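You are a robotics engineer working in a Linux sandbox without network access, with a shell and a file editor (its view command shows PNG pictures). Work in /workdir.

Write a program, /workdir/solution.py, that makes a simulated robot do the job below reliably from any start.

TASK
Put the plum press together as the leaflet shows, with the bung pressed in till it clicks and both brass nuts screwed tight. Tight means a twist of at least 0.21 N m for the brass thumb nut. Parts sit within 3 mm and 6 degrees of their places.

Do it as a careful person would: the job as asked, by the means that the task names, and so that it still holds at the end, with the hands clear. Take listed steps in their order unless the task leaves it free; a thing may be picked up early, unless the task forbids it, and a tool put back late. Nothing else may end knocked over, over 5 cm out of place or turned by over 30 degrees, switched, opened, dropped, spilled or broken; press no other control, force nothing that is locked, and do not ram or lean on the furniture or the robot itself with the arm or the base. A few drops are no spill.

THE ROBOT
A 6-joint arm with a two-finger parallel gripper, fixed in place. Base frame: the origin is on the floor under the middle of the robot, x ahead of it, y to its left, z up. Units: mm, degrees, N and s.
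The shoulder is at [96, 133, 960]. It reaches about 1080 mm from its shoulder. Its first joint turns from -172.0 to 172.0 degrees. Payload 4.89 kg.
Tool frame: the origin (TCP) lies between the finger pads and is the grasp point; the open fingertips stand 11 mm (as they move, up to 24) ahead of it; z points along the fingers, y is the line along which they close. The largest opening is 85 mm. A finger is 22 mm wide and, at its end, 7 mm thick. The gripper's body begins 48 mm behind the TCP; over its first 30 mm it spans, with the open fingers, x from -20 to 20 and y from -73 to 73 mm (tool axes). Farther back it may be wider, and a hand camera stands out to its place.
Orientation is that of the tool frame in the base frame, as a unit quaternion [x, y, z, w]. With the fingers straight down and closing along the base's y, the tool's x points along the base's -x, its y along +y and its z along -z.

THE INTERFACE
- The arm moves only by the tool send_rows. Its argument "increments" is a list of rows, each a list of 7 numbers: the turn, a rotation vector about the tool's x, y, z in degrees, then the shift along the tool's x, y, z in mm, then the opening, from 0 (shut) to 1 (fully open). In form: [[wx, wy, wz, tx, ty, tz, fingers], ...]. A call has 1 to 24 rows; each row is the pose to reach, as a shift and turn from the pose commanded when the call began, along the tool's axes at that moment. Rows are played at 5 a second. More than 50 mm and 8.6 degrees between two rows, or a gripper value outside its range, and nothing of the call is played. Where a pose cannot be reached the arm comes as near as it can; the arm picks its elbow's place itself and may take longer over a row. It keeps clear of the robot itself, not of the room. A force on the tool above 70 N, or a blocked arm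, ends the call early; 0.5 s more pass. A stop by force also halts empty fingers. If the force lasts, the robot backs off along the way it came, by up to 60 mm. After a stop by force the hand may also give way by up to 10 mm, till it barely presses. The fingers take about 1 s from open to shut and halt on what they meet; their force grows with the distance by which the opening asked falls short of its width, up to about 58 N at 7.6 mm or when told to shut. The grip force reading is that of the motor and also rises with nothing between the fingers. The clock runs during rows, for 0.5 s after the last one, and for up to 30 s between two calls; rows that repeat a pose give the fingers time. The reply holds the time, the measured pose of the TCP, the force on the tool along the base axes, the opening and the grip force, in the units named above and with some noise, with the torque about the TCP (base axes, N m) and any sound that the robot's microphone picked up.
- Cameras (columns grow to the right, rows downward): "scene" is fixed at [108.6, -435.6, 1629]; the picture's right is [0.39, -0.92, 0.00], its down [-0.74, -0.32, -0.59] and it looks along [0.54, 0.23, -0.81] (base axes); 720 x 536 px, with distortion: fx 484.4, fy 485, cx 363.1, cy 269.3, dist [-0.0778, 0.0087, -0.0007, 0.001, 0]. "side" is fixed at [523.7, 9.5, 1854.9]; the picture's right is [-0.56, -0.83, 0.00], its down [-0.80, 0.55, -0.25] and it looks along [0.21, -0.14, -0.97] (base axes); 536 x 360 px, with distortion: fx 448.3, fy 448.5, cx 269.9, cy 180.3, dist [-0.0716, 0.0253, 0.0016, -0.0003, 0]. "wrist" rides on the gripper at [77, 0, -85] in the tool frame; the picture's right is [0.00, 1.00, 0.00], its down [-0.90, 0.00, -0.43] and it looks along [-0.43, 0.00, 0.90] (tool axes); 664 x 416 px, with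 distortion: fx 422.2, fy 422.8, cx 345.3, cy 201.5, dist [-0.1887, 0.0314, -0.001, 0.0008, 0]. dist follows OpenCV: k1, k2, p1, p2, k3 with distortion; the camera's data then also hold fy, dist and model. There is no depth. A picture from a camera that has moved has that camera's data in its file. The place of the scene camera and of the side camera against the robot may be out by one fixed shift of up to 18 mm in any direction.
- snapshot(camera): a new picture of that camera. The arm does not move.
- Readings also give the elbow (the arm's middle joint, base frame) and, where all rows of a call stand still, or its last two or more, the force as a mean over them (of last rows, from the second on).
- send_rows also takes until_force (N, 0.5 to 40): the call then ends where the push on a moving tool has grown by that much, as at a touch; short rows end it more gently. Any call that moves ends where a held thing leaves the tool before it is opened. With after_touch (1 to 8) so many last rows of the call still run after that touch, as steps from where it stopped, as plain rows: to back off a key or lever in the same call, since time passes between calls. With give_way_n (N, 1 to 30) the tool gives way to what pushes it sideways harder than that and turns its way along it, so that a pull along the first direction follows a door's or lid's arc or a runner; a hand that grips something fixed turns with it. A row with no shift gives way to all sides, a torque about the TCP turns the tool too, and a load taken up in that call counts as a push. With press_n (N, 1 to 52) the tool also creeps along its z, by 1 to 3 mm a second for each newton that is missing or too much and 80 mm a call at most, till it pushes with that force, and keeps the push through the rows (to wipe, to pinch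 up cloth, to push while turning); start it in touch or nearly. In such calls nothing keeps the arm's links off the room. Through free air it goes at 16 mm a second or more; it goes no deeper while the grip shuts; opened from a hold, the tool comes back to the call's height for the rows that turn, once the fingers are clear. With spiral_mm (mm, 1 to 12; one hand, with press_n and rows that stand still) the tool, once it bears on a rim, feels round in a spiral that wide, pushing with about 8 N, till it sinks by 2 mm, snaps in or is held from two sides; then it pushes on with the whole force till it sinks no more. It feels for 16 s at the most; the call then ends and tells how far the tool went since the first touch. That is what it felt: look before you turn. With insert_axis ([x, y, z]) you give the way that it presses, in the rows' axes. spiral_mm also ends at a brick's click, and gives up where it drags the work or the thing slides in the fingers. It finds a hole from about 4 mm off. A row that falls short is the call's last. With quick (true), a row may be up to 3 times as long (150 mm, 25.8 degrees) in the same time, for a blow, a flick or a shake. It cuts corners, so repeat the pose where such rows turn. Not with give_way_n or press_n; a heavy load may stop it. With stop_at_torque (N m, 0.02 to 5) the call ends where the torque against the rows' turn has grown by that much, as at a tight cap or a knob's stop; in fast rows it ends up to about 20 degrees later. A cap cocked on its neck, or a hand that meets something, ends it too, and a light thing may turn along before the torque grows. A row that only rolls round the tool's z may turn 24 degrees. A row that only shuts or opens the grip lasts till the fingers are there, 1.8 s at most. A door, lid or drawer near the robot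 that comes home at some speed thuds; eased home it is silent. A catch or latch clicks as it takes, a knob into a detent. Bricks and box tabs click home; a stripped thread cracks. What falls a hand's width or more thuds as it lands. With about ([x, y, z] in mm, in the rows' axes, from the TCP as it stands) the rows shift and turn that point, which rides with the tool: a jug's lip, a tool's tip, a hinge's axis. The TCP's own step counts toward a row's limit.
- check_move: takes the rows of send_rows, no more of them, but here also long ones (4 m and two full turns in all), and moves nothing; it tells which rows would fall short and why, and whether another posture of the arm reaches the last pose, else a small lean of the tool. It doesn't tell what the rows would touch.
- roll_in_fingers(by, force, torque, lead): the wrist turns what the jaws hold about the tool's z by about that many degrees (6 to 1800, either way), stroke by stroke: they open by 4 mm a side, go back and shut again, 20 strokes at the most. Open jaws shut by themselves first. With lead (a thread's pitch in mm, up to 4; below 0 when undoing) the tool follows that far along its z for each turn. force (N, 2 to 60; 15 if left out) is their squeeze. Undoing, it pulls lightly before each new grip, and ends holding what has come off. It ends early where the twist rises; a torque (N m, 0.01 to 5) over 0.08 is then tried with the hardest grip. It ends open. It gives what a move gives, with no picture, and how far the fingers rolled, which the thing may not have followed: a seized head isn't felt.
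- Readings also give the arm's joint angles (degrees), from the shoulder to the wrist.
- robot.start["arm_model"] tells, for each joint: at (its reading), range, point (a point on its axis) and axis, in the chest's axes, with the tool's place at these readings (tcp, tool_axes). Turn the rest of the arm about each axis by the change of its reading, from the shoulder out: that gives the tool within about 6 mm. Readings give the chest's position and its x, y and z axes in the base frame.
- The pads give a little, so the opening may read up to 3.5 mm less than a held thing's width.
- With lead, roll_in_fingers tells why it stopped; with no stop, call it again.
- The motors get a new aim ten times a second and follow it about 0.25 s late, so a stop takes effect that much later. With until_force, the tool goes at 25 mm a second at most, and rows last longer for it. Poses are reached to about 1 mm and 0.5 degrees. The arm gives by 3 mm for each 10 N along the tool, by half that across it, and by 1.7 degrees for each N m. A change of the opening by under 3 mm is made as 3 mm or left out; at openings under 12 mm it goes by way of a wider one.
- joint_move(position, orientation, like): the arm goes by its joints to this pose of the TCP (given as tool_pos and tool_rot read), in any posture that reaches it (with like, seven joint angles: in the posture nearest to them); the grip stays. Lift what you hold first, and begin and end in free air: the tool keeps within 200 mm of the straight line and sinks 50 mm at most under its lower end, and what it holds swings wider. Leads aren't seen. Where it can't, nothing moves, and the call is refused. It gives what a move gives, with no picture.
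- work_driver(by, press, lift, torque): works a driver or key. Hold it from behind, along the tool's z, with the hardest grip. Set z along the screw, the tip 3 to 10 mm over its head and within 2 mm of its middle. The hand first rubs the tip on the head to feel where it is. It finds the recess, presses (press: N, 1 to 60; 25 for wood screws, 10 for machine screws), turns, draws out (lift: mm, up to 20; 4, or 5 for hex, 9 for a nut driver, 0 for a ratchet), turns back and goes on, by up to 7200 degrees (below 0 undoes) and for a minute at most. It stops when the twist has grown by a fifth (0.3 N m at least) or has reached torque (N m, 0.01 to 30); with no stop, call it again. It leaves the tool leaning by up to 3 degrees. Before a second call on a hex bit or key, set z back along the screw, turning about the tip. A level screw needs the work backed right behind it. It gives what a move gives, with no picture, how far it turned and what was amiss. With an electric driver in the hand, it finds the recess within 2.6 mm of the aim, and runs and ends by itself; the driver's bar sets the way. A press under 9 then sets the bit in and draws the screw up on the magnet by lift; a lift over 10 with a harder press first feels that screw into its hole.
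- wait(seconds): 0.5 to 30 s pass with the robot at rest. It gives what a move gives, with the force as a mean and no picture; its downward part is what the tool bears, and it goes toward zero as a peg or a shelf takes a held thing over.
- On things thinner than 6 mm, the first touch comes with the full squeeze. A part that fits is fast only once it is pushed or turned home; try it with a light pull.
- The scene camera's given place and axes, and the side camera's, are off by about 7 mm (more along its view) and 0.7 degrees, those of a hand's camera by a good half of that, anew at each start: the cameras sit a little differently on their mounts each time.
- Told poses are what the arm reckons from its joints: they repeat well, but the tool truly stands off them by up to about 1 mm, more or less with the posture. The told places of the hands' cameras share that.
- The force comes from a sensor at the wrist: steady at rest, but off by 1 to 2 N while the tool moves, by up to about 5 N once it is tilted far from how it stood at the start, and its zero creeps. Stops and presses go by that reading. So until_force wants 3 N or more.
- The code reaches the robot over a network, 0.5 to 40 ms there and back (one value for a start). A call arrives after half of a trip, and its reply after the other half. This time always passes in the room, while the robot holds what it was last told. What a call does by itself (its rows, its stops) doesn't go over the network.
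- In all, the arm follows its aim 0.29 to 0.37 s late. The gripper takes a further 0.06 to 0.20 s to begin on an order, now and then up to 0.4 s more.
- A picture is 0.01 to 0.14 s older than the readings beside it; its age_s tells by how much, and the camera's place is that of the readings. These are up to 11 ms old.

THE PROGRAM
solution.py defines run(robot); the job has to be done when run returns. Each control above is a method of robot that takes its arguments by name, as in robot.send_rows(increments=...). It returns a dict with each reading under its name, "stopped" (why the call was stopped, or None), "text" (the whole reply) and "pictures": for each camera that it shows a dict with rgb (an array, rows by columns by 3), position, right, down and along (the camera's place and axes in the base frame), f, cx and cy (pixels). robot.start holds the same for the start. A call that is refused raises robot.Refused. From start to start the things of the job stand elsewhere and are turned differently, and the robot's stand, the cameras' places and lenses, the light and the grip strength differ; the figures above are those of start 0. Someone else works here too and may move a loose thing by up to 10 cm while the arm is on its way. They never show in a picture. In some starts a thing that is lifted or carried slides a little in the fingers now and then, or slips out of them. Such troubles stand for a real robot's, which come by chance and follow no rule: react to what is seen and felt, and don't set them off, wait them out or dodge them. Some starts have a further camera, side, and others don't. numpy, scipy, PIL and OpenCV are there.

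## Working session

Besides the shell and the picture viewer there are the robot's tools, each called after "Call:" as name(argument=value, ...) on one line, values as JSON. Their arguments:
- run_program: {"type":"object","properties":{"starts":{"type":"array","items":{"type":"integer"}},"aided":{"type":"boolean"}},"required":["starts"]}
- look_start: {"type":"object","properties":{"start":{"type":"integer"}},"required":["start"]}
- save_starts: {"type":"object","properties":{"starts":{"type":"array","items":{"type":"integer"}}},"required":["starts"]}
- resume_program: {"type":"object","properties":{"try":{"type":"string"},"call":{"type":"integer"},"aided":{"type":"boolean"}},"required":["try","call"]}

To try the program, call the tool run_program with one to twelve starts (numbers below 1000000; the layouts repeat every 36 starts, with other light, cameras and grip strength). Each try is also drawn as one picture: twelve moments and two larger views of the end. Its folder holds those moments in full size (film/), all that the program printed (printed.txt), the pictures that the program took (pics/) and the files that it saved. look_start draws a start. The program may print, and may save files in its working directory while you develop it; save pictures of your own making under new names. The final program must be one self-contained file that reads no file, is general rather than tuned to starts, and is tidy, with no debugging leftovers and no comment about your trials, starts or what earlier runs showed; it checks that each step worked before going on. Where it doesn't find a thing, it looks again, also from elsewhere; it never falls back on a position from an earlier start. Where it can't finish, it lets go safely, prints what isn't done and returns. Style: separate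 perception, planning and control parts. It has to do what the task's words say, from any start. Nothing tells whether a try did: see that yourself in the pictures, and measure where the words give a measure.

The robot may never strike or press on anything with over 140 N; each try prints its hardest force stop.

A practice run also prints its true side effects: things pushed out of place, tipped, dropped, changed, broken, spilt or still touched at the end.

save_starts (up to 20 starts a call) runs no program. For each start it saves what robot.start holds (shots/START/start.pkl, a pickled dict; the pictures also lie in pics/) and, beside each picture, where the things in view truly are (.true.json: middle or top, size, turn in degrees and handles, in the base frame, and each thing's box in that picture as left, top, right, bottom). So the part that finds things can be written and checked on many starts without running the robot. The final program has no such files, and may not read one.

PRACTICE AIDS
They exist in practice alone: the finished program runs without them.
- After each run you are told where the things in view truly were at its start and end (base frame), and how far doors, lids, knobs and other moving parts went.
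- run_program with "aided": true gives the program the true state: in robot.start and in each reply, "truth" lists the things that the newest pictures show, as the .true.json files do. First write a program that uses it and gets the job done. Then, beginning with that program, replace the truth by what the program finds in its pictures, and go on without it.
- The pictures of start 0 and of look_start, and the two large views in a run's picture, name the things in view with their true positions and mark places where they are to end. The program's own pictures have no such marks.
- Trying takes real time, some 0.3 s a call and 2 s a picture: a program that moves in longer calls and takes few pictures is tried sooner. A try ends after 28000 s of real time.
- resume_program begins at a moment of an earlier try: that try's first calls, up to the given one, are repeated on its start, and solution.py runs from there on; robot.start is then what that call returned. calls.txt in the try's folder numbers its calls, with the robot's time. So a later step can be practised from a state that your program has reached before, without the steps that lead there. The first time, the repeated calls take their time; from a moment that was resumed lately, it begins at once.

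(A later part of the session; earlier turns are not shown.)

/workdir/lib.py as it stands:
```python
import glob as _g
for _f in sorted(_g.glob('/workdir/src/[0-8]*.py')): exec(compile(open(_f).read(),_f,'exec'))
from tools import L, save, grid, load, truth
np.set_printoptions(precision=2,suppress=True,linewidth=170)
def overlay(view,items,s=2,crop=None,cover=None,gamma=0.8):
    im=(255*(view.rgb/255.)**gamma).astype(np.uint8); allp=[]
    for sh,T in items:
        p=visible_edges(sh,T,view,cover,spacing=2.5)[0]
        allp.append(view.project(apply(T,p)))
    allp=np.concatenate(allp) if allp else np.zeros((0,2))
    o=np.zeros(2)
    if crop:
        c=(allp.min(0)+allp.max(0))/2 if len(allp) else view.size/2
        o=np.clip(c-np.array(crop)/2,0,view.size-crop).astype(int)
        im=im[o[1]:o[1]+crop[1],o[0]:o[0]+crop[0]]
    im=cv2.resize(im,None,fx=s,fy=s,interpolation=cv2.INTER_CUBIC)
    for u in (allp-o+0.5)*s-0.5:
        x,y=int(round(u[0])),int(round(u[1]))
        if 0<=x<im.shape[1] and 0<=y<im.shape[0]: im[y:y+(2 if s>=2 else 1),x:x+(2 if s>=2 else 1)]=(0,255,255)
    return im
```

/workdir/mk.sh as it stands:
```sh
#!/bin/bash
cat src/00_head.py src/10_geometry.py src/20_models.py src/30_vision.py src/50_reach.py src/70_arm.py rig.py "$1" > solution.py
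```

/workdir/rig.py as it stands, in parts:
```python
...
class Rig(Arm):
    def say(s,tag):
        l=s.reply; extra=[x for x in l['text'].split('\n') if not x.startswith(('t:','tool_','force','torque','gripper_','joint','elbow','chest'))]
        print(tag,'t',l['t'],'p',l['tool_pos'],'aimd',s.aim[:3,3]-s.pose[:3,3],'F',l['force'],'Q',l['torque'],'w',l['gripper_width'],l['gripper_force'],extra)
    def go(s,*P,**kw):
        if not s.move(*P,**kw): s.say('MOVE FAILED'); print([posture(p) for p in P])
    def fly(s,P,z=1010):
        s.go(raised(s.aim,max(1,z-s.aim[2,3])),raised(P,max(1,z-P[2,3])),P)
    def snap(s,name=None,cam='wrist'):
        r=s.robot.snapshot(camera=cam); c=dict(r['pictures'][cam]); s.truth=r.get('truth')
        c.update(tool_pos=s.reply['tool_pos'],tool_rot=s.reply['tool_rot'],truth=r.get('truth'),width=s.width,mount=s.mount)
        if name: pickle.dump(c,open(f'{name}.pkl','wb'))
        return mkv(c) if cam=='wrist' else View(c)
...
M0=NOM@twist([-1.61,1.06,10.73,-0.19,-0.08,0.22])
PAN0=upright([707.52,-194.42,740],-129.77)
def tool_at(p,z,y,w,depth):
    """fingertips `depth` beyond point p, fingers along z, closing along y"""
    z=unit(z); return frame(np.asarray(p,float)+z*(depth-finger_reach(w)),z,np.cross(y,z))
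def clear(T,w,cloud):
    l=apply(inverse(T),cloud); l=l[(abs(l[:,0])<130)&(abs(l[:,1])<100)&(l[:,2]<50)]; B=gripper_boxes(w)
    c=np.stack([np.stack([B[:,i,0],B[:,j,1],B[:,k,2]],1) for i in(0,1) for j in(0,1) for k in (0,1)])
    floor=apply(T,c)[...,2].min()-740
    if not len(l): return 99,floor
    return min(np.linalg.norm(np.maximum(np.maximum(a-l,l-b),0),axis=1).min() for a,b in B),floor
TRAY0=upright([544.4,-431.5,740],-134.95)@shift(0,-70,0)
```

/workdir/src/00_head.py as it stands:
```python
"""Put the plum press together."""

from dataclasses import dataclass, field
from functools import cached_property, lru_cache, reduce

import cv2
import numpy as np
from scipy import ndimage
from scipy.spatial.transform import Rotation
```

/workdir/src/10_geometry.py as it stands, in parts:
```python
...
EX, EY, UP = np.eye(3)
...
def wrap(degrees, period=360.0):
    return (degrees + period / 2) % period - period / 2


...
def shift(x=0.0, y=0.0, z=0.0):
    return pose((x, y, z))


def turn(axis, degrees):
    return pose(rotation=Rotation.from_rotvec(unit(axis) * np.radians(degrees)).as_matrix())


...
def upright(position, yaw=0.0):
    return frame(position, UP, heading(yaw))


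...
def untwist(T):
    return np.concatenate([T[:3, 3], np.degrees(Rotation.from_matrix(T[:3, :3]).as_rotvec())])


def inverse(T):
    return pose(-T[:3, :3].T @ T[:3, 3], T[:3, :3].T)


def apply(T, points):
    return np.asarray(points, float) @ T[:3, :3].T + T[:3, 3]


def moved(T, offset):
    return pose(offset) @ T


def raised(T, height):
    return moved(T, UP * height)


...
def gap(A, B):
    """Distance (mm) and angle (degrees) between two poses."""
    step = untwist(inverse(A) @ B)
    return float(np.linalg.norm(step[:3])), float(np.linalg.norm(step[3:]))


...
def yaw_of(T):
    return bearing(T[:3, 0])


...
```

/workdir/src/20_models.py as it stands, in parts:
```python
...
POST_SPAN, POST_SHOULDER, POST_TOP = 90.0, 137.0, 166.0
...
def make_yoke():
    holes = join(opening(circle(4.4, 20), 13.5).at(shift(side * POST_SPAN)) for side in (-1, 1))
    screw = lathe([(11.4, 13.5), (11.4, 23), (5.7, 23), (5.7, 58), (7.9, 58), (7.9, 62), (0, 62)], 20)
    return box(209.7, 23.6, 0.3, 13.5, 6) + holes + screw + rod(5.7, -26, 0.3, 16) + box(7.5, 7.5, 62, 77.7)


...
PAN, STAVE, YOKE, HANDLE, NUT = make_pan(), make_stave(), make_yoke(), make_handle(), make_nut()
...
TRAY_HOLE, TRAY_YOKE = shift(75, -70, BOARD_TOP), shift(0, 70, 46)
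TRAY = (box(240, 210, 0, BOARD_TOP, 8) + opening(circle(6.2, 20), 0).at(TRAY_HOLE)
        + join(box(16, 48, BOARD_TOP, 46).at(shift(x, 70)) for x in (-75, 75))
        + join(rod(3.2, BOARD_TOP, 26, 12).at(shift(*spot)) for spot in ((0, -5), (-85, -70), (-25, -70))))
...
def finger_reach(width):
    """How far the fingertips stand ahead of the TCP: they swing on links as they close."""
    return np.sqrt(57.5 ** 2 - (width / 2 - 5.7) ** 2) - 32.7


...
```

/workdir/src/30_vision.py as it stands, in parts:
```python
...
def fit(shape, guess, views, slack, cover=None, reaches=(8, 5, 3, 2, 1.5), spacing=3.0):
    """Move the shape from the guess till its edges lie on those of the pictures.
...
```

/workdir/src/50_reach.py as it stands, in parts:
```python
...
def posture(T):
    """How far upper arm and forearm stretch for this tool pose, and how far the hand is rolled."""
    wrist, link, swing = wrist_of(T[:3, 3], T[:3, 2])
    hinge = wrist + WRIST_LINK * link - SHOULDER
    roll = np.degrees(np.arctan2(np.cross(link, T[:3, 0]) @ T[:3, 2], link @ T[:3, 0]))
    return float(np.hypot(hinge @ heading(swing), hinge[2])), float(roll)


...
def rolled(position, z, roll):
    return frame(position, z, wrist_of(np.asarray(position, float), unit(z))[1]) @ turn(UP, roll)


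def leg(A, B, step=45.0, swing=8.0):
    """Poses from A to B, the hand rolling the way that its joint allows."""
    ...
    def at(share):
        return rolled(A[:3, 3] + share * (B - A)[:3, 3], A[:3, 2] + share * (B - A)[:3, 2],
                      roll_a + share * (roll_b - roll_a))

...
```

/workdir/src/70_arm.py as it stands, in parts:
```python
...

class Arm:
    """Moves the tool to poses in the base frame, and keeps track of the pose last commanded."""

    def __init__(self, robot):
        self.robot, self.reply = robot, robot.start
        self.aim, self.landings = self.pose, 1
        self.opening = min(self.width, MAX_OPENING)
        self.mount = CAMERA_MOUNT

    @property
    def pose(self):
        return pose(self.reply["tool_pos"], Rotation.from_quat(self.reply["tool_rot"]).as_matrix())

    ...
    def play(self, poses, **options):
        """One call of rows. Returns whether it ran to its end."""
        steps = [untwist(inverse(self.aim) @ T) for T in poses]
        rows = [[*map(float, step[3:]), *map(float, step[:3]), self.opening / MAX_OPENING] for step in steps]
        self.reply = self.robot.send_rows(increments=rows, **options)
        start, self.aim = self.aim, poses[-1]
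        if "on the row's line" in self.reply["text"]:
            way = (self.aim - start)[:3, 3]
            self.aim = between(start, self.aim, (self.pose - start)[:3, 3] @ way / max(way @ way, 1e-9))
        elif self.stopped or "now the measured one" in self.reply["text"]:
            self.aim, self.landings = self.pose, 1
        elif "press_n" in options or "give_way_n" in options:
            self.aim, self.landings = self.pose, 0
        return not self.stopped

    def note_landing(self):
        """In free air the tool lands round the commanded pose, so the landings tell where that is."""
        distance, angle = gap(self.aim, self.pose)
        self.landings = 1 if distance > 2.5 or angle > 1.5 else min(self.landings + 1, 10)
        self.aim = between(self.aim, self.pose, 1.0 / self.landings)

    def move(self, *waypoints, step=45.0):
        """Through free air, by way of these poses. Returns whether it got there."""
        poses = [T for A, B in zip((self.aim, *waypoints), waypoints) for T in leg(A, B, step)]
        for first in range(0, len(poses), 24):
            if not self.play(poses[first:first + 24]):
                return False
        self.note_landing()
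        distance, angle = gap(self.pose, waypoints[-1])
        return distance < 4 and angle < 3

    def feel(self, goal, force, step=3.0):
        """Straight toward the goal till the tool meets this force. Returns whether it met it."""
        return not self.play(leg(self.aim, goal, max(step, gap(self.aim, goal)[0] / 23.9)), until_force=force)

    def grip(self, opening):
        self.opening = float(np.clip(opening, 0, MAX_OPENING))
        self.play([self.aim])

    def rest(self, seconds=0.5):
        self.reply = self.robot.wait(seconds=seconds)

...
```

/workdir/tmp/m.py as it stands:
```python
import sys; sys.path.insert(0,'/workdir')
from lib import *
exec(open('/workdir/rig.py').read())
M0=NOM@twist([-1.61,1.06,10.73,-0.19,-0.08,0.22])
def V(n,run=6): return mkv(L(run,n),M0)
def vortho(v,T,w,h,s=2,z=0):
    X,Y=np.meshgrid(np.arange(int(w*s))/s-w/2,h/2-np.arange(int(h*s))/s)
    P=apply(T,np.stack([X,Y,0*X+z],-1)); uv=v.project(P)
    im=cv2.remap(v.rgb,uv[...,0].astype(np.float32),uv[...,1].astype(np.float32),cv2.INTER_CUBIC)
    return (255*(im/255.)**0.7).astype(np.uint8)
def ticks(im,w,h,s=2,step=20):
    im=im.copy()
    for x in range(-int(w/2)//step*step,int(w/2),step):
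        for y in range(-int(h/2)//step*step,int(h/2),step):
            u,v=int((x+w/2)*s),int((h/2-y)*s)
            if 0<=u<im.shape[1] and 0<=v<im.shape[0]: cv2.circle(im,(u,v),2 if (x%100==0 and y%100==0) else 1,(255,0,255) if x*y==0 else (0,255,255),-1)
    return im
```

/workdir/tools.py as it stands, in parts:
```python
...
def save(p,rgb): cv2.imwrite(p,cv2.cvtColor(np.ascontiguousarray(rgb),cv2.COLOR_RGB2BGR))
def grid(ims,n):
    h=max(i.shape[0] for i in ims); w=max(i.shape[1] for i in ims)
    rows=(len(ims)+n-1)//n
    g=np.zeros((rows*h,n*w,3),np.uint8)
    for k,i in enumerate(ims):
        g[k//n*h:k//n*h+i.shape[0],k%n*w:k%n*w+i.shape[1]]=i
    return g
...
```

Call:
resume_program(try="009_start0", call=40, aided=true)

```text
start 0: the program ran to its end; ended at 84 s after 17 calls; force stops 1, the hardest at 71 N; side effects: none; picture: runs/010_start0/film.png
truly, at the start (base frame, mm): plum press pan middle [694.0, -183.0, 823.0], turned -130.0 degrees; press stave middle [812.0, 33.0, 786.0], turned -130.0 degrees; press stave middle [776.0, -9.0, 786.0], turned -130.0 degrees; press stave middle [850.0, 1.0, 786.0], turned -130.0 degrees; press stave middle [814.0, -42.0, 786.0], turned -130.0 degrees; press stave middle [888.0, -32.0, 786.0], turned -130.0 degrees; press stave middle [853.0, -74.0, 786.0], turned -130.0 degrees; press stave middle [926.0, -64.0, 786.0], turned -130.0 degrees; press stave middle [891.0, -106.0, 786.0], turned -130.0 degrees; press stave middle [965.0, -96.0, 786.0], turned -130.0 degrees; press stave middle [929.0, -138.0, 786.0], turned -130.0 degrees; press hoop middle [1055.0, 18.0, 763.0], turned -148.0 degrees; press piston middle [922.0, 134.0, 797.0], turned -47.0 degrees; press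 yoke middle [544.0, -431.0, 812.0], turned -135.0 degrees; press handle middle [528.0, -375.0, 764.0], turned 44.0 degrees; brass thumb nut middle [457.0, -279.0, 764.0], turned 130.0 degrees
truly, at the end (base frame, mm): plum press pan middle [694.0, -183.0, 823.0], turned -130.0 degrees; press stave middle [812.0, 33.0, 786.0], turned -130.0 degrees; press stave middle [776.0, -9.0, 786.0], turned -130.0 degrees; press stave middle [850.0, 1.0, 786.0], turned -130.0 degrees; press stave middle [814.0, -42.0, 786.0], turned -130.0 degrees; press stave middle [888.0, -32.0, 786.0], turned -130.0 degrees; press stave middle [853.0, -74.0, 786.0], turned -130.0 degrees; press stave middle [926.0, -64.0, 786.0], turned -130.0 degrees; press stave middle [891.0, -106.0, 786.0], turned -130.0 degrees; press stave middle [965.0, -96.0, 786.0], turned -130.0 degrees; press stave middle [929.0, -138.0, 786.0], turned -130.0 degrees; press hoop middle [1055.0, 18.0, 763.0], turned -148.0 degrees; press piston middle [922.0, 134.0, 797.0], turned -47.0 degrees; press yoke middle [544.0, -431.0, 812.0], turned -135.0 degrees; press handle middle [528.0, -375.0, 764.0], turned 44.0 degrees; brass thumb nut middle [457.0, -279.0, 764.0], turned 130.0 degrees
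orce on the tool changed by as much as was asked; the commanded pose now lies on the row's line, as far along as the tool got"]
  top at 9.183219244700695
press 8 t 62.6 p [632.3, -131.7, 820.3] aimd [0. 0. 0.] F [-1.1, 0.5, 7.2] Q [0.04, 0.0, -0.02] w 0.0 47.4 ['mean force: [-0.94, 0.45, 6.11]']
  top at 8.383219244700626
press 14 t 64.3 p [632.8, -131.9, 819.1] aimd [0. 0. 0.] F [-2.6, 0.9, 13.9] Q [0.04, 0.04, -0.01] w 0.0 47.7 ['mean force: [-2.02, 1.08, 12.1]']
  top at 7.183219244700695
press 20 t 66.0 p [632.7, -131.8, 817.5] aimd [0. 0. 0.] F [-2.7, 1.8, 18.6] Q [0.07, 0.12, -0.01] w 0.0 47.9 ['mean force: [-2.55, 1.78, 17.29]']
  top at 5.583219244700672
press 26 t 67.7 p [632.8, -131.4, 816.6] aimd [0. 0. 0.] F [-4.1, 1.4, 25.2] Q [0.08, 0.15, 0.0] w 0.0 47.7 ['mean force: [-3.65, 1.72, 24.23]']
  top at 4.683219244700695
press 32 t 69.4 p [633.0, -131.7, 816.3] aimd [0. 0. 0.] F [-4.4, 1.8, 32.0] Q [0.17, 0.18, 0.0] w 0.0 47.1 ['mean force: [-4.29, 1.97, 30.63]']
  top at 4.383219244700626
press 40 t 71.0 p [632.7, -131.5, 812.0] aimd [0. 0. 0.] F [-1.2, 0.1, 2.0] Q [-0.05, -0.04, 0.0] w 0.0 48.0 ['mean force: [-5.33, 2.91, 36.92]', 'heard: snap', 'stops so far: 1, the hardest at 71 N', 'stopped in row 5: the force on the tool passed its limit at 71 N (the readings are from after the stop); the commanded pose is now the measured one']
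  top at 0.08321924470067188
press 50 t 72.7 p [633.1, -131.5, 811.8] aimd [0. 0. 0.] F [-11.1, 5.2, 50.4] Q [0.18, 0.32, -0.02] w 0.0 47.8 ['mean force: [-8.07, 3.79, 35.58]', 'stops so far: 1, the hardest at 71 N']
  top at -0.1167807552993736
MOVE FAILED t 73.8 p [632.1, -131.7, 851.3] aimd [ 0. -0.  0.] F [-0.2, -0.1, -0.4] Q [0.02, -0.03, -0.02] w 0.0 41.5 ['stops so far: 1, the hardest at 71 N']
[(496.1459725771753, 13.843396315233036)]
up t 73.8 p [632.1, -131.7, 851.3] aimd [ 0. -0.  0.] F [-0.2, -0.1, -0.4] Q [0.02, -0.03, -0.02] w 0.0 41.5 ['stops so far: 1, the hardest at 71 N']
touch t 77.5 p [632.1, -131.7, 811.9] aimd [ 0.07 -0.02  0.  ] F [-0.5, 0.2, 1.0] Q [-0.02, -0.04, -0.03] w 0.0 47.7 ['stops so far: 1, the hardest at 71 N', "stopped in row 15: the force on the tool changed by as much as was asked; the commanded pose now lies on the row's line, as far along as the tool got"]
  top at -0.016780755299350858
stands [-0.14  0.08  0.08 -1.82  0.08 -0.  ] 0.46631430358004483
stands [-0.25  0.11  0.68 -0.23 -0.42  0.  ] 0.463714951318649
stands [-0.05 -0.08  0.44 -0.37 -0.49 -0.  ] 0.42653958968693295
```

```bash
cd /workdir; python - <<'E'
s=open('src/70_arm.py').read()
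a=s.index('    def move(');b=s.index('    def feel(')
s=s[:a]+'''    def move(self, *waypoints, step=45.0):
        """Through free air, by way of these poses. Returns whether it got there."""
        for route in (waypoints, waypoints[-1:]):
            poses = [T for A, B in zip((self.aim, *route), route) for T in leg(A, B, step)]
            if not all(self.play(poses[first:first + 24]) for first in range(0, len(poses), 24)):
                return False
            self.note_landing()
            distance, angle = gap(self.aim, waypoints[-1])
            if distance < 1.2 and angle < 1.0:
                return True
        return False

'''+s[b:]
s=s.replace('''            self.aim, self.landings = self.pose, 0
''','''            self.aim, self.landings = moved(self.pose, -GIVE * self.force), 0
''').replace('''

class Arm:''','''
GIVE = 0.38


class Arm:''')
open('src/70_arm.py','w').write(s)
E
cat > exp8.py <<'E'
def run(robot):
    g=Rig(robot); g.mount=M0; pan=PAN0
    Y=TRAY0@TRAY_YOKE
    G=tool_at(apply(Y,[0,0,63]),-UP,Y[:3,0],7.5,0)
    if abs(posture(G)[1])>90: G=G@turn(UP,180)
    g.opening=24; g.fly(raised(G,40)); v=g.snap('y0'); f=fit(YOKE,Y,[v],(2,2,0,0,0,2)); print('yoke',untwist(inverse(Y)@f.pose),f.score); G=f.pose@inverse(Y)@G; Y=f.pose
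    g.go(G); g.rest(); g.say('down'); g.grip(0); g.say('grip'); H=inverse(g.pose)@Y
    g.go(raised(G,50)); g.rest(); g.say('lift'); v=g.snap('y1')
    f=fit(YOKE,v.tool@H,[v],(2,2,2,3,1,1)); print('inhand',untwist(inverse(v.tool@H)@f.pose),f.score)
    seat=pan@shift(z=POST_SHOULDER)
    P=min([seat@turn(UP,a)@inverse(H) for a in (0,180)],key=lambda P:abs(posture(P)[1])); seat=P@H
    g.fly(raised(P,29+8),1060); v=g.snap('y2')
    f=fit(YOKE,v.tool@H,[v],(2,2,2,3,1,1)); print('inhand',untwist(inverse(v.tool@H)@f.pose),f.score)
    p=fit(PAN,pan,[v],(2,2,0,0,0,1),YOKE.at(f.pose)); print('pan',untwist(inverse(pan)@p.pose),p.score,p.count)
    H2=inverse(v.tool)@f.pose; P=seat@inverse(H2)
    g.go(raised(P,33)); print('err',untwist(inverse(seat)@g.pose@H2))
    g.feel(raised(P,-4),8); g.say('push'); print('err',untwist(inverse(seat)@g.pose@H2)); g.snap('y3')
    if (g.pose@H2)[2,3]>seat[2,3]+3:
        g.play([g.aim]*3,press_n=10,spiral_mm=4); g.say('spiral'); print('err',untwist(inverse(seat)@g.pose@H2))
    g.grip(24); g.go(raised(g.aim,40)); v=g.snap('y4'); f=fit(YOKE,seat,[v],(1,1,10,2,2,1)); print('yoke',untwist(inverse(seat)@f.pose),f.score)
    N=upright([456.6,-278.7,764],130)
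    G=tool_at(apply(N,[0,0,-3]),-UP,N[:3,0],28,0)
    g.opening=40; g.fly(raised(G,40)); v=g.snap('n0'); f=fit(NUT,N,[v],(2,2,0,0,0,10)); print('nut',untwist(inverse(N)@f.pose),f.score); N=f.pose
    G=tool_at(apply(N,[0,0,-3]),-UP,N[:3,0],28,0); print(posture(G),clear(G,40,TRAY.at(TRAY0).cloud))
    G=min([tool_at(apply(N,[0,0,-3]),-UP,(N@turn(UP,a))[:3,0],28,0) for a in range(0,360,30)],key=lambda G:abs(posture(G)[1])/100-min(4,clear(G,40,TRAY.at(TRAY0).cloud)[0]))
    g.go(raised(G,20),G); g.grip(0); g.say('grip'); H=inverse(g.pose)@N
    g.go(raised(G,30)); g.rest(); g.say('lift')
    seat=pan@shift(POST_SPAN,0,POST_SHOULDER+13.5+8)
    P=min([seat@turn(UP,a)@inverse(H) for a in range(0,360,10)],key=lambda P:abs(posture(P)[1])); seat=P@H
    g.fly(raised(P,25),1020); v=g.snap('n1')
    f=fit(NUT,v.tool@H,[v],(2,2,1,3,3,3)); print('inhand',untwist(inverse(v.tool@H)@f.pose),f.score)
    g.feel(raised(P,0),5); g.say('touch'); print('err',untwist(inverse(seat)@g.pose@H)); g.snap('n2')
    g.play([g.aim]*3,press_n=6); g.say('press'); print('err',untwist(inverse(seat)@g.pose@H))
    g.reply=robot.roll_in_fingers(by=720,lead=1.25,force=15); g.say('roll'); print(g.reply['text']); print('err',untwist(inverse(seat)@g.pose@H)); g.snap('n3')
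E
./mk.sh exp8.py
```

```text
(no output)
```

Call:
resume_program(try="010_start0", call=57, aided=true)

```text
start 0: the program ran to its end; ended at 181 s after 29 calls; force stops 1, the hardest at 71 N; side effects: none; picture: runs/011_start0/film.png
truly, at the start (base frame, mm): plum press pan middle [694.0, -183.0, 823.0], turned -130.0 degrees; press stave middle [812.0, 33.0, 786.0], turned -130.0 degrees; press stave middle [776.0, -9.0, 786.0], turned -130.0 degrees; press stave middle [850.0, 1.0, 786.0], turned -130.0 degrees; press stave middle [814.0, -42.0, 786.0], turned -130.0 degrees; press stave middle [888.0, -32.0, 786.0], turned -130.0 degrees; press stave middle [853.0, -74.0, 786.0], turned -130.0 degrees; press stave middle [926.0, -64.0, 786.0], turned -130.0 degrees; press stave middle [891.0, -106.0, 786.0], turned -130.0 degrees; press stave middle [965.0, -96.0, 786.0], turned -130.0 degrees; press stave middle [929.0, -138.0, 786.0], turned -130.0 degrees; press hoop middle [1055.0, 18.0, 763.0], turned -148.0 degrees; press piston middle [922.0, 134.0, 797.0], turned -47.0 degrees; press yoke middle [544.0, -431.0, 812.0], turned -135.0 degrees; press handle middle [528.0, -375.0, 764.0], turned 44.0 degrees; brass thumb nut middle [457.0, -279.0, 764.0], turned 130.0 degrees
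truly, at the end (base frame, mm): plum press pan middle [694.0, -183.0, 823.0], turned -130.0 degrees; press stave middle [812.0, 33.0, 786.0], turned -130.0 degrees; press stave middle [776.0, -9.0, 786.0], turned -130.0 degrees; press stave middle [850.0, 1.0, 786.0], turned -130.0 degrees; press stave middle [814.0, -42.0, 786.0], turned -130.0 degrees; press stave middle [888.0, -32.0, 786.0], turned -130.0 degrees; press stave middle [853.0, -74.0, 786.0], turned -130.0 degrees; press stave middle [926.0, -64.0, 786.0], turned -130.0 degrees; press stave middle [891.0, -106.0, 786.0], turned -130.0 degrees; press stave middle [965.0, -96.0, 786.0], turned -130.0 degrees; press stave middle [929.0, -138.0, 786.0], turned -130.0 degrees; press hoop middle [1055.0, 18.0, 763.0], turned -148.0 degrees; press piston middle [922.0, 134.0, 797.0], turned -47.0 degrees; press yoke middle [708.0, -195.0, 903.0], turned -130.0 degrees; press handle middle [528.0, -375.0, 764.0], turned 44.0 degrees; brass thumb nut middle [650.0, -263.0, 904.0], turned -171.0 degrees
46 -0.  ] 0.5374486202313631
pan [0.34 0.15 0.   0.   0.   0.05] 0.523608751705199 1189
err [-0.16  0.91 32.34  0.05 -0.07  0.07]
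push t 101.1 p [707.6, -194.3, 964.9] aimd [-0.19  0.92  0.  ] F [-0.3, -0.6, -1.7] Q [0.15, -0.11, -0.02] w 7.9 57.3 ['stops so far: 1, the hardest at 71 N', "stopped in row 13: the force on the tool changed by as much as was asked; the commanded pose now lies on the row's line, as far along as the tool got"]
err [ 0.52  0.77 -0.26  0.01  0.04 -0.04]
yoke [-0.22  0.12 -0.04 -0.22  0.13  0.01] 0.4829882478032103
nut [ -0.17  -0.12  -0.    -0.    -0.   -12.78] 0.5996693533098966
(372.16327322848747, -78.3527038969932) (np.float64(4.232738416026471), np.float64(22.20435646874421))
grip t 113.5 p [456.3, -278.6, 785.6] aimd [ 0.46 -0.15 -0.36] F [0.1, -0.2, 1.1] Q [0.0, -0.01, -0.01] w 28.1 57.7 ['mean force: [-0.09, -0.26, 0.75]', 'stops so far: 1, the hardest at 71 N']
lift t 115.4 p [456.2, -278.5, 815.8] aimd [ 0.54 -0.23 -0.53] F [-0.1, -0.4, -1.2] Q [0.06, -0.03, -0.01] w 28.1 57.8 ['mean force: [-0.06, -0.38, -0.99]', 'stops so far: 1, the hardest at 71 N']
inhand [-0.51  0.46 -0.76  0.07  1.42 -1.9 ] 0.6770476352054311
touch t 120.8 p [649.8, -263.1, 928.3] aimd [-0.37 -0.56 -0.  ] F [0.1, 0.0, 1.0] Q [0.01, -0.03, -0.18] w 27.6 57.4 ['stops so far: 1, the hardest at 71 N', "stopped in row 8: the force on the tool changed by as much as was asked; the commanded pose now lies on the row's line, as far along as the tool got"]
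err [ 0.06 -0.67  8.2  -0.03  0.01 -0.62]
press t 122.1 p [649.7, -263.0, 928.3] aimd [-0.91 -0.57 -1.82] F [2.4, 1.5, 4.8] Q [0.0, -0.02, -0.3] w 27.6 57.5 ['mean force: [2.2, 1.11, 3.62]', 'stops so far: 1, the hardest at 71 N']
err [ 0.2  -0.69  8.2  -0.03  0.01 -0.62]
roll t 181.2 p [650.3, -263.6, 926.4] aimd [-1.51  0.03  0.08] F [0.0, -0.3, 0.2] Q [0.04, -0.02, -0.01] w 42.0 0.0 ['mean force: [-0.1, -0.2, -0.14]', 'stops so far: 1, the hardest at 71 N', 'fingers rolled: 690.0', 'strokes: 7']
t: 181.2
tool_pos: [650.3, -263.6, 926.4]
tool_rot: [0.993, -0.122, 0.005, 0.0]
force: [0.0, -0.3, 0.2]
mean force: [-0.1, -0.2, -0.14]
torque: [0.04, -0.02, -0.01]
gripper_width: 42.0
gripper_force: 0.0
joint angles: [-36.2, 25.1, 0.0, 91.8, 117.4, 89.7, 157.9]
elbow: [209.9, -101.0, 1345.1]
chest position: [0.0, 0.1, 960.0]
chest axes: [[1.0, 0.0, 0.0], [0.0, 1.0, 0.0], [0.0, 0.0, 1.0]]
stops so far: 1, the hardest at 71 N
fingers rolled: 690.0
strokes: 7
err [  -0.23    0.17    6.3    -0.52   -0.27 -154.24]
```

```bash
cd /workdir; cut -c1-260 runs/011_start0/printed.txt | head -8; tail -32 runs/011_start0/calls.txt | tr '\n' ';'; python - <<'E'
exec(open('/workdir/tmp/m.py').read())
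ims=[L(11,k)['rgb'] for k in ['y2','y4','n1','n3']]
save('tmp/a.png',grid(ims,2))
E
```

```text
yoke [-0.1  -0.12 -0.   -0.    0.   -0.01] 0.6072848445338117
down t 89.5 p [544.1, -431.1, 873.7] aimd [ 0.26 -0.16  0.01] F [-0.1, 0.2, 0.3] Q [-0.03, -0.04, -0.01] w 24.0 0.0 ['mean force: [-0.02, 0.05, 0.6]', 'stops so far: 1, the hardest at 71 N']
grip t 91.0 p [544.1, -431.1, 873.7] aimd [ 0.26 -0.16  0.01] F [-0.3, 0.1, 0.7] Q [0.08, -0.15, -0.01] w 7.9 57.5 ['mean force: [0.01, 0.03, 0.63]', 'stops so far: 1, the hardest at 71 N']
lift t 93.1 p [544.2, -431.2, 923.6] aimd [ 0.12 -0.11  0.13] F [0.2, -0.3, -3.3] Q [0.05, -0.01, -0.02] w 7.9 57.3 ['mean force: [0.24, -0.22, -3.07]', 'stops so far: 1, the hardest at 71 N']
inhand [-0.2   0.22 -0.63 -0.2   0.06 -0.16] 0.635328638626267
inhand [ 0.05  0.17 -0.46 -0.15  0.46 -0.  ] 0.5374486202313631
pan [0.34 0.15 0.   0.   0.   0.05] 0.523608751705199 1189
err [-0.16  0.91 32.34  0.05 -0.07  0.07]
55 82.0 s snapshot;56 84.0 s send_rows;57 84.0 s snapshot;58 87.5 s send_rows;59 87.5 s snapshot;60 88.5 s send_rows;61 89.5 s wait;62 91.0 s send_rows;63 92.1 s send_rows;64 93.1 s wait;65 93.2 s snapshot;66 96.5 s send_rows;67 96.5 s snapshot;68 97.5 s send_rows;69 101.1 s send_rows;70 101.1 s snapshot;71 102.2 s send_rows;72 103.1 s send_rows;73 103.2 s snapshot;74 107.3 s send_rows;75 107.3 s snapshot;76 111.8 s send_rows;77 113.5 s send_rows;78 114.4 s send_rows;79 115.4 s wait;80 118.5 s send_rows;81 118.5 s snapshot;82 120.8 s send_rows;83 120.8 s snapshot;84 122.1 s send_rows;85 181.2 s roll_in_fingers;86 181.2 s snapshot;
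```

View /workdir/tmp/a.png

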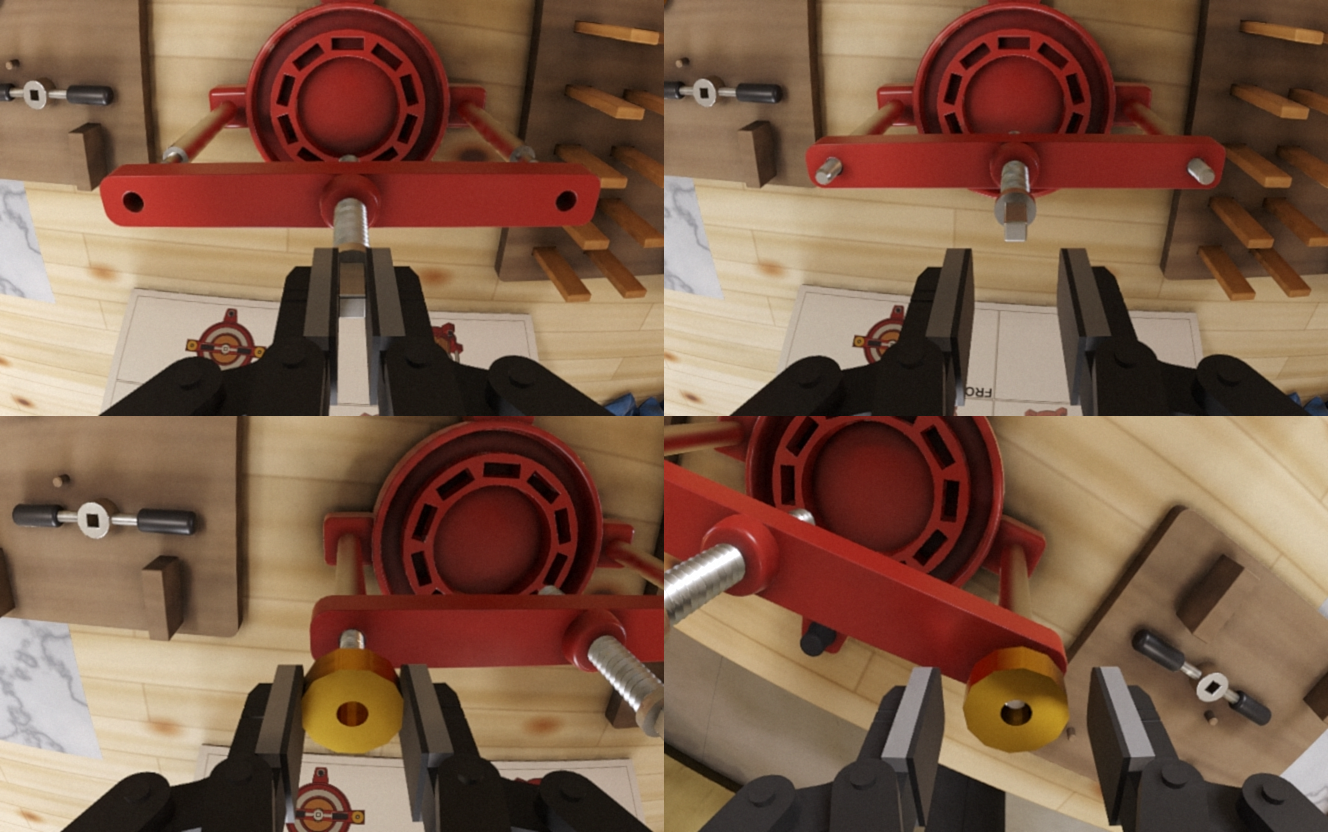

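```bash
cd /workdir; cat > exp9.py <<'E'
def run(robot):
    g=Rig(robot); g.mount=M0; pan=PAN0
    seat=pan@shift(POST_SPAN,0,POST_SHOULDER+13.5+8)
    print(g.reply.get("joints allow a turn about the tool's z of"))
    g.go(raised(g.aim,6)); g.go(raised(g.aim,20)); g.opening=38
    def at(h,roll): return rolled(apply(seat,[0,0,h-2+finger_reach(28)]),-UP,roll)
    h=5.7
    g.go(at(h+20,0)); v=g.snap('n0'); f=fit(NUT,raised(seat,h),[v],(0.3,0.3,3,0,0,20)); print('nut',untwist(inverse(seat)@f.pose),f.score)
    N=f.pose; h=N[2,3]-seat[2,3]
    r0=-165; off=wrap(yaw_of(at(h,r0))-yaw_of(N),30); print('off',off); r0+=off%30
    print(wrap(yaw_of(at(h,r0))-yaw_of(N),30),r0)
    g.go(at(h+20,r0),at(h,r0))
    for k in range(4):
        g.grip(24); g.say('grip')
        A=g.aim
        g.play([A@turn(UP,a)@shift(z=1.25*a/360) for a in np.linspace(0,300,14)[1:]],stop_at_torque=0.15); g.say('turn'); print(posture(g.pose))
        h-=1.25*300/360
        B=g.aim; g.grip(38); g.play([B@turn(UP,-a) for a in np.linspace(0,300,14)[1:]]); g.say('back')
    v=g.snap('n1'); f=fit(NUT,raised(seat,h),[v],(0.3,0.3,3,0,0,20)); print('nut',h,untwist(inverse(seat)@f.pose),f.score)
    g.grip(0)
    for k in range(12):
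        A=g.aim
        ok=g.play([A@turn(UP,a)@shift(z=1.25*a/360) for a in np.linspace(0,24,5)[1:]],stop_at_torque=0.15); g.say('slow'); print(posture(g.pose))
        if not ok: break
E
./mk.sh exp9.py
```

```text
(no output)
```

Call:
resume_program(try="011_start0", call=86, aided=true)

```text
start 0: the program ran to its end; ended at 251 s after 35 calls; force stops 0; side effects: press nut is still touched; picture: runs/012_start0/film.png
truly, at the start (base frame, mm): plum press pan middle [694.0, -183.0, 823.0], turned -130.0 degrees; press stave middle [812.0, 33.0, 786.0], turned -130.0 degrees; press stave middle [776.0, -9.0, 786.0], turned -130.0 degrees; press stave middle [850.0, 1.0, 786.0], turned -130.0 degrees; press stave middle [814.0, -42.0, 786.0], turned -130.0 degrees; press stave middle [888.0, -32.0, 786.0], turned -130.0 degrees; press stave middle [853.0, -74.0, 786.0], turned -130.0 degrees; press stave middle [926.0, -64.0, 786.0], turned -130.0 degrees; press stave middle [891.0, -106.0, 786.0], turned -130.0 degrees; press stave middle [965.0, -96.0, 786.0], turned -130.0 degrees; press stave middle [929.0, -138.0, 786.0], turned -130.0 degrees; press hoop middle [1055.0, 18.0, 763.0], turned -148.0 degrees; press piston middle [922.0, 134.0, 797.0], turned -47.0 degrees; press yoke middle [544.0, -431.0, 812.0], turned -135.0 degrees; press handle middle [528.0, -375.0, 764.0], turned 44.0 degrees; brass thumb nut middle [457.0, -279.0, 764.0], turned 130.0 degrees
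truly, at the end (base frame, mm): plum press pan middle [694.0, -183.0, 823.0], turned -130.0 degrees; press stave middle [812.0, 33.0, 786.0], turned -130.0 degrees; press stave middle [776.0, -9.0, 786.0], turned -130.0 degrees; press stave middle [850.0, 1.0, 786.0], turned -130.0 degrees; press stave middle [814.0, -42.0, 786.0], turned -130.0 degrees; press stave middle [888.0, -32.0, 786.0], turned -130.0 degrees; press stave middle [853.0, -74.0, 786.0], turned -130.0 degrees; press stave middle [926.0, -64.0, 786.0], turned -130.0 degrees; press stave middle [891.0, -106.0, 786.0], turned -130.0 degrees; press stave middle [965.0, -96.0, 786.0], turned -130.0 degrees; press stave middle [929.0, -138.0, 786.0], turned -130.0 degrees; press hoop middle [1055.0, 18.0, 763.0], turned -148.0 degrees; press piston middle [922.0, 134.0, 797.0], turned -47.0 degrees; press yoke middle [708.0, -195.0, 903.0], turned -130.0 degrees; press handle middle [528.0, -375.0, 764.0], turned 44.0 degrees; brass thumb nut middle [650.0, -263.0, 899.0], turned 142.0 degrees
8 -0.01  1.18 -0.   -0.   -3.96] 0.6185535779666906
slow t 235.1 p [650.0, -263.7, 921.6] aimd [-0.15  0.12 -0.05] F [0.3, 0.0, -0.5] Q [0.0, 0.0, 0.02] w 28.8 58.0 ['stops so far: 1, the hardest at 71 N']
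(570.4984935130869, -125.68873595985454)
slow t 236.6 p [650.0, -263.7, 921.5] aimd [-0.15  0.12 -0.04] F [0.3, 0.1, -0.5] Q [-0.02, 0.04, 0.02] w 28.8 58.1 ['stops so far: 1, the hardest at 71 N']
(570.5143701206025, -102.03813065648337)
slow t 238.0 p [649.9, -263.7, 921.4] aimd [-0.05  0.12 -0.02] F [0.0, -0.3, 0.0] Q [0.03, -0.01, 0.04] w 28.8 57.8 ['stops so far: 1, the hardest at 71 N']
(570.7997388170196, -78.00908799832848)
slow t 239.5 p [649.8, -263.7, 921.3] aimd [ 0.05  0.12 -0.  ] F [0.4, -0.1, -0.2] Q [0.03, 0.04, 0.02] w 28.8 57.5 ['stops so far: 1, the hardest at 71 N']
(570.1407860337397, -53.728002794246414)
slow t 241.0 p [649.8, -263.6, 921.2] aimd [0.05 0.02 0.01] F [0.5, -0.2, -0.6] Q [0.04, 0.06, 0.03] w 28.8 58.2 ['stops so far: 1, the hardest at 71 N']
(569.8712111157321, -29.817777611178986)
slow t 242.5 p [649.8, -263.6, 921.2] aimd [ 0.05  0.02 -0.07] F [0.0, -0.2, 0.0] Q [0.03, -0.02, 0.01] w 28.8 57.8 ['stops so far: 1, the hardest at 71 N']
(569.6592347993763, -6.006241154963234)
slow t 244.0 p [649.9, -263.5, 921.1] aimd [-0.05 -0.08 -0.05] F [0.1, -0.2, 0.2] Q [0.03, 0.0, 0.02] w 28.8 58.0 ['stops so far: 1, the hardest at 71 N']
(569.4485925565958, 18.130759171873564)
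slow t 245.5 p [649.9, -263.5, 921.0] aimd [-0.05 -0.08 -0.04] F [-0.7, -0.3, 0.1] Q [0.16, -0.24, 0.03] w 28.8 57.8 ['stops so far: 1, the hardest at 71 N']
(568.6748527785581, 42.10706414580941)
slow t 247.0 p [649.8, -263.4, 920.8] aimd [ 0.05 -0.18  0.08] F [0.1, 0.1, -0.2] Q [0.01, -0.03, 0.03] w 28.8 57.8 ['stops so far: 1, the hardest at 71 N']
(568.2812261484524, 66.16390013515753)
slow t 248.7 p [649.8, -263.4, 920.7] aimd [ 0.05 -0.18  0.1 ] F [0.5, -0.3, 0.3] Q [0.03, 0.07, 0.03] w 28.8 57.9 ['stops so far: 1, the hardest at 71 N']
(568.362301721343, 90.25673788953951)
slow t 250.1 p [649.9, -263.4, 920.6] aimd [-0.05 -0.18  0.11] F [0.2, -0.2, -0.2] Q [-0.1, 0.05, 0.07] w 28.8 58.3 ['stops so far: 1, the hardest at 71 N']
(568.5653143344424, 114.00449474027472)
slow t 251.4 p [649.9, -263.5, 920.6] aimd [0. 0. 0.] F [0.2, -0.1, -0.2] Q [0.0, -0.01, -0.11] w 28.3 58.1 ['stops so far: 1, the hardest at 71 N', 'stopped in row 4: the torque grew by the amount asked; the commanded pose is now the measured one']
(569.428484239182, 125.37989034224327)
```

```bash
cd /workdir; sed "s/'stops so far: 1, the hardest at 71 N'//" runs/012_start0/printed.txt | cut -c1-250
```

```text
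None
nut [-0.05  0.07  5.12  0.   -0.    3.43] 0.6605882861420017
off -14.709422272269265
0.0 -149.70942227226925
grip t 194.6 p [649.9, -263.4, 925.8] aimd [-0.04 -0.18 -0.  ] F [0.3, -0.4, 0.0] Q [0.04, 0.01, 0.01] w 28.1 22.0 ['mean force: [-0.3, -0.43, 0.13]', ]
turn t 197.9 p [650.0, -263.3, 924.8] aimd [-0.14 -0.28 -0.05] F [0.2, 0.0, 0.2] Q [-0.02, -0.02, 0.02] w 26.9 16.8 []
(571.5104661048782, 150.1550872020713)
back t 202.5 p [650.1, -263.4, 924.7] aimd [-0.24 -0.18  0.05] F [0.1, 0.1, 0.0] Q [-0.01, 0.02, 0.01] w 38.4 0.0 []
grip t 204.4 p [650.1, -263.4, 924.7] aimd [-0.24 -0.18  0.05] F [-0.1, -0.2, 0.5] Q [0.02, -0.02, 0.03] w 28.8 27.5 ['mean force: [0.14, -0.25, 0.16]', ]
turn t 207.7 p [650.3, -263.5, 923.5] aimd [-0.44 -0.08  0.21] F [-0.1, -0.2, 0.0] Q [-0.02, -0.03, 0.02] w 28.3 26.5 []
(571.3800212570449, 150.04210300740033)
back t 212.1 p [650.3, -263.3, 923.4] aimd [-0.44 -0.28  0.31] F [0.3, -0.2, -0.3] Q [0.04, 0.04, -0.03] w 37.7 0.1 []
grip t 214.2 p [650.2, -263.3, 923.5] aimd [-0.34 -0.28  0.21] F [0.3, 0.0, -0.2] Q [0.0, 0.02, -0.03] w 28.8 27.7 ['mean force: [0.15, -0.22, -0.11]', ]
turn t 217.9 p [649.8, -263.6, 922.6] aimd [0.05 0.02 0.07] F [0.1, -0.3, 0.0] Q [0.05, 0.03, 0.02] w 28.8 27.8 []
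(570.1690209686847, 149.9842373111305)
back t 222.3 p [649.8, -263.4, 922.6] aimd [ 0.05 -0.18  0.07] F [0.2, -0.5, -0.2] Q [0.08, 0.02, 0.0] w 37.9 0.1 []
grip t 224.3 p [650.3, -264.0, 922.5] aimd [-0.45  0.42  0.17] F [0.3, -0.4, 0.1] Q [0.07, 0.0, 0.01] w 26.9 17.2 ['mean force: [0.43, -0.37, -0.08]', ]
turn t 227.6 p [650.6, -263.6, 921.7] aimd [-0.75  0.02 -0.07] F [0.0, 0.4, -0.2] Q [0.05, -0.05, 0.02] w 26.9 16.7 []
(570.3390043280012, 150.52766273558046)
back t 232.0 p [650.0, -263.7, 921.5] aimd [-0.15  0.12  0.13] F [0.3, -0.3, -0.1] Q [0.04, 0.0, -0.02] w 38.4 0.0 []
nut 0.954755125828417 [-0.18 -0.01  1.18 -0.   -0.   -3.96] 0.6185535779666906
slow t 235.1 p [650.0, -263.7, 921.6] aimd [-0.15  0.12 -0.05] F [0.3, 0.0, -0.5] Q [0.0, 0.0, 0.02] w 28.8 58.0 []
(570.4984935130869, -125.68873595985454)
slow t 236.6 p [650.0, -263.7, 921.5] aimd [-0.15  0.12 -0.04] F [0.3, 0.1, -0.5] Q [-0.02, 0.04, 0.02] w 28.8 58.1 []
(570.5143701206025, -102.03813065648337)
slow t 238.0 p [649.9, -263.7, 921.4] aimd [-0.05  0.12 -0.02] F [0.0, -0.3, 0.0] Q [0.03, -0.01, 0.04] w 28.8 57.8 []
(570.7997388170196, -78.00908799832848)
slow t 239.5 p [649.8, -263.7, 921.3] aimd [ 0.05  0.12 -0.  ] F [0.4, -0.1, -0.2] Q [0.03, 0.04, 0.02] w 28.8 57.5 []
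(570.1407860337397, -53.728002794246414)
slow t 241.0 p [649.8, -263.6, 921.2] aimd [0.05 0.02 0.01] F [0.5, -0.2, -0.6] Q [0.04, 0.06, 0.03] w 28.8 58.2 []
(569.8712111157321, -29.817777611178986)
slow t 242.5 p [649.8, -263.6, 921.2] aimd [ 0.05  0.02 -0.07] F [0.0, -0.2, 0.0] Q [0.03, -0.02, 0.01] w 28.8 57.8 []
(569.6592347993763, -6.006241154963234)
slow t 244.0 p [649.9, -263.5, 921.1] aimd [-0.05 -0.08 -0.05] F [0.1, -0.2, 0.2] Q [0.03, 0.0, 0.02] w 28.8 58.0 []
(569.4485925565958, 18.130759171873564)
slow t 245.5 p [649.9, -263.5, 921.0] aimd [-0.05 -0.08 -0.04] F [-0.7, -0.3, 0.1] Q [0.16, -0.24, 0.03] w 28.8 57.8 []
(568.6748527785581, 42.10706414580941)
slow t 247.0 p [649.8, -263.4, 920.8] aimd [ 0.05 -0.18  0.08] F [0.1, 0.1, -0.2] Q [0.01, -0.03, 0.03] w 28.8 57.8 []
(568.2812261484524, 66.16390013515753)
slow t 248.7 p [649.8, -263.4, 920.7] aimd [ 0.05 -0.18  0.1 ] F [0.5, -0.3, 0.3] Q [0.03, 0.07, 0.03] w 28.8 57.9 []
(568.362301721343, 90.25673788953951)
slow t 250.1 p [649.9, -263.4, 920.6] aimd [-0.05 -0.18  0.11] F [0.2, -0.2, -0.2] Q [-0.1, 0.05, 0.07] w 28.8 58.3 []
(568.5653143344424, 114.00449474027472)
slow t 251.4 p [649.9, -263.5, 920.6] aimd [0. 0. 0.] F [0.2, -0.1, -0.2] Q [0.0, -0.01, -0.11] w 28.3 58.1 [, 'stopped in row 4: the torque grew by the amount asked; the commanded pose is now the measured one']
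(569.428484239182, 125.37989034224327)
```

```bash
cd /workdir; sed -i 's/box(7.5, 7.5, 62, 77.7)/box(7.8, 7.8, 62, 77.7)/' src/20_models.py; cat > exp10.py <<'E'
def run(robot):
    g=Rig(robot); g.mount=M0; pan=PAN0; g.opening=0
    def q(tag): print(tag,'roll %.1f'%posture(g.pose)[1],'Qz',g.reply['torque'][2],'w',g.width,'z',g.pose[2,3],[x for x in g.reply['text'].split('\n') if x.startswith(('heard','stopped','fingers r','strokes'))])
    for k in range(14):
        g.play([g.aim@turn(UP,2)]*2); q('step')
        if abs(g.reply['torque'][2])>0.5: break
    g.play([g.aim@turn(UP,-2)]*2); q('back')
    g.grip(38); A=g.aim; g.play([A@turn(UP,-a) for a in np.linspace(0,180,9)[1:]])
    g.reply=robot.roll_in_fingers(by=120,lead=1.25,force=15,torque=0.35); g.say('roll'); q('roll'); g.aim=g.pose; g.opening=38
    g.go(raised(g.aim,40))
    Hd=upright([528.1,-375.6,764],44.1)
    G=tool_at(apply(Hd,[0,0,-6]),-UP,Hd[:3,1],24,0)
    if abs(posture(G)[1])>90: G=G@turn(UP,180)
    g.opening=34; g.fly(raised(G,40),1020); v=g.snap('h0'); f=fit(HANDLE,Hd,[v],(2,2,0,0,0,2)); print('handle',untwist(inverse(Hd)@f.pose),f.score); G=f.pose@inverse(Hd)@G; Hd=f.pose
    print(clear(G,34,TRAY.at(TRAY0).cloud)); g.go(G); g.grip(0); g.say('grip'); H=inverse(g.pose)@Hd
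    g.go(raised(G,30)); g.rest(); g.say('lift')
    seat=pan@shift(0,0,POST_SHOULDER+62+7.8)
    P=min([seat@turn(UP,a)@inverse(H) for a in (0,180)],key=lambda P:abs(posture(P)[1])); seat=P@H
    g.fly(raised(P,24),1040); v=g.snap('h1')
    f=fit(HANDLE,v.tool@H,[v],(2,2,1,3,3,3)); print('inhand',untwist(inverse(v.tool@H)@f.pose),f.score)
    y=fit(YOKE,pan@shift(z=137),[v],(1,1,0,0,0,1),HANDLE.at(f.pose)); print('yoke',untwist(inverse(pan@shift(z=137))@y.pose),y.score)
    g.feel(raised(P,-3),6); g.say('touch'); print('err',untwist(inverse(seat)@g.pose@H)); g.snap('h2')
    g.play([g.aim]*3,press_n=10,spiral_mm=3); g.say('spiral'); print('err',untwist(inverse(seat)@g.pose@H))
    g.play([g.aim]*4,press_n=20); g.say('press'); print('err',untwist(inverse(seat)@g.pose@H))
    g.go(raised(g.pose,0)); g.grip(34); g.go(raised(g.aim,40)); v=g.snap('h3'); f=fit(HANDLE,seat,[v],(1,1,5,3,3,3)); print('placed',untwist(inverse(seat)@f.pose),f.score)
    seat=pan@shift(POST_SPAN,0,POST_SHOULDER+13.5+8)
    P=rolled(apply(seat,[0,0,-2+finger_reach(28)]),-UP,-100); 
    P=min([P@turn(UP,a) for a in range(0,90,15)],key=lambda P:abs(P[:3,1]@pan[:3,0]))
    g.opening=38; g.fly(P,1020); g.grip(0)
    for k in range(16):
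        g.play([g.aim@turn(UP,3)]*2); q('step')
    g.grip(38); g.go(raised(g.aim,80))
E
./mk.sh exp10.py
```

```text
(no output)
```

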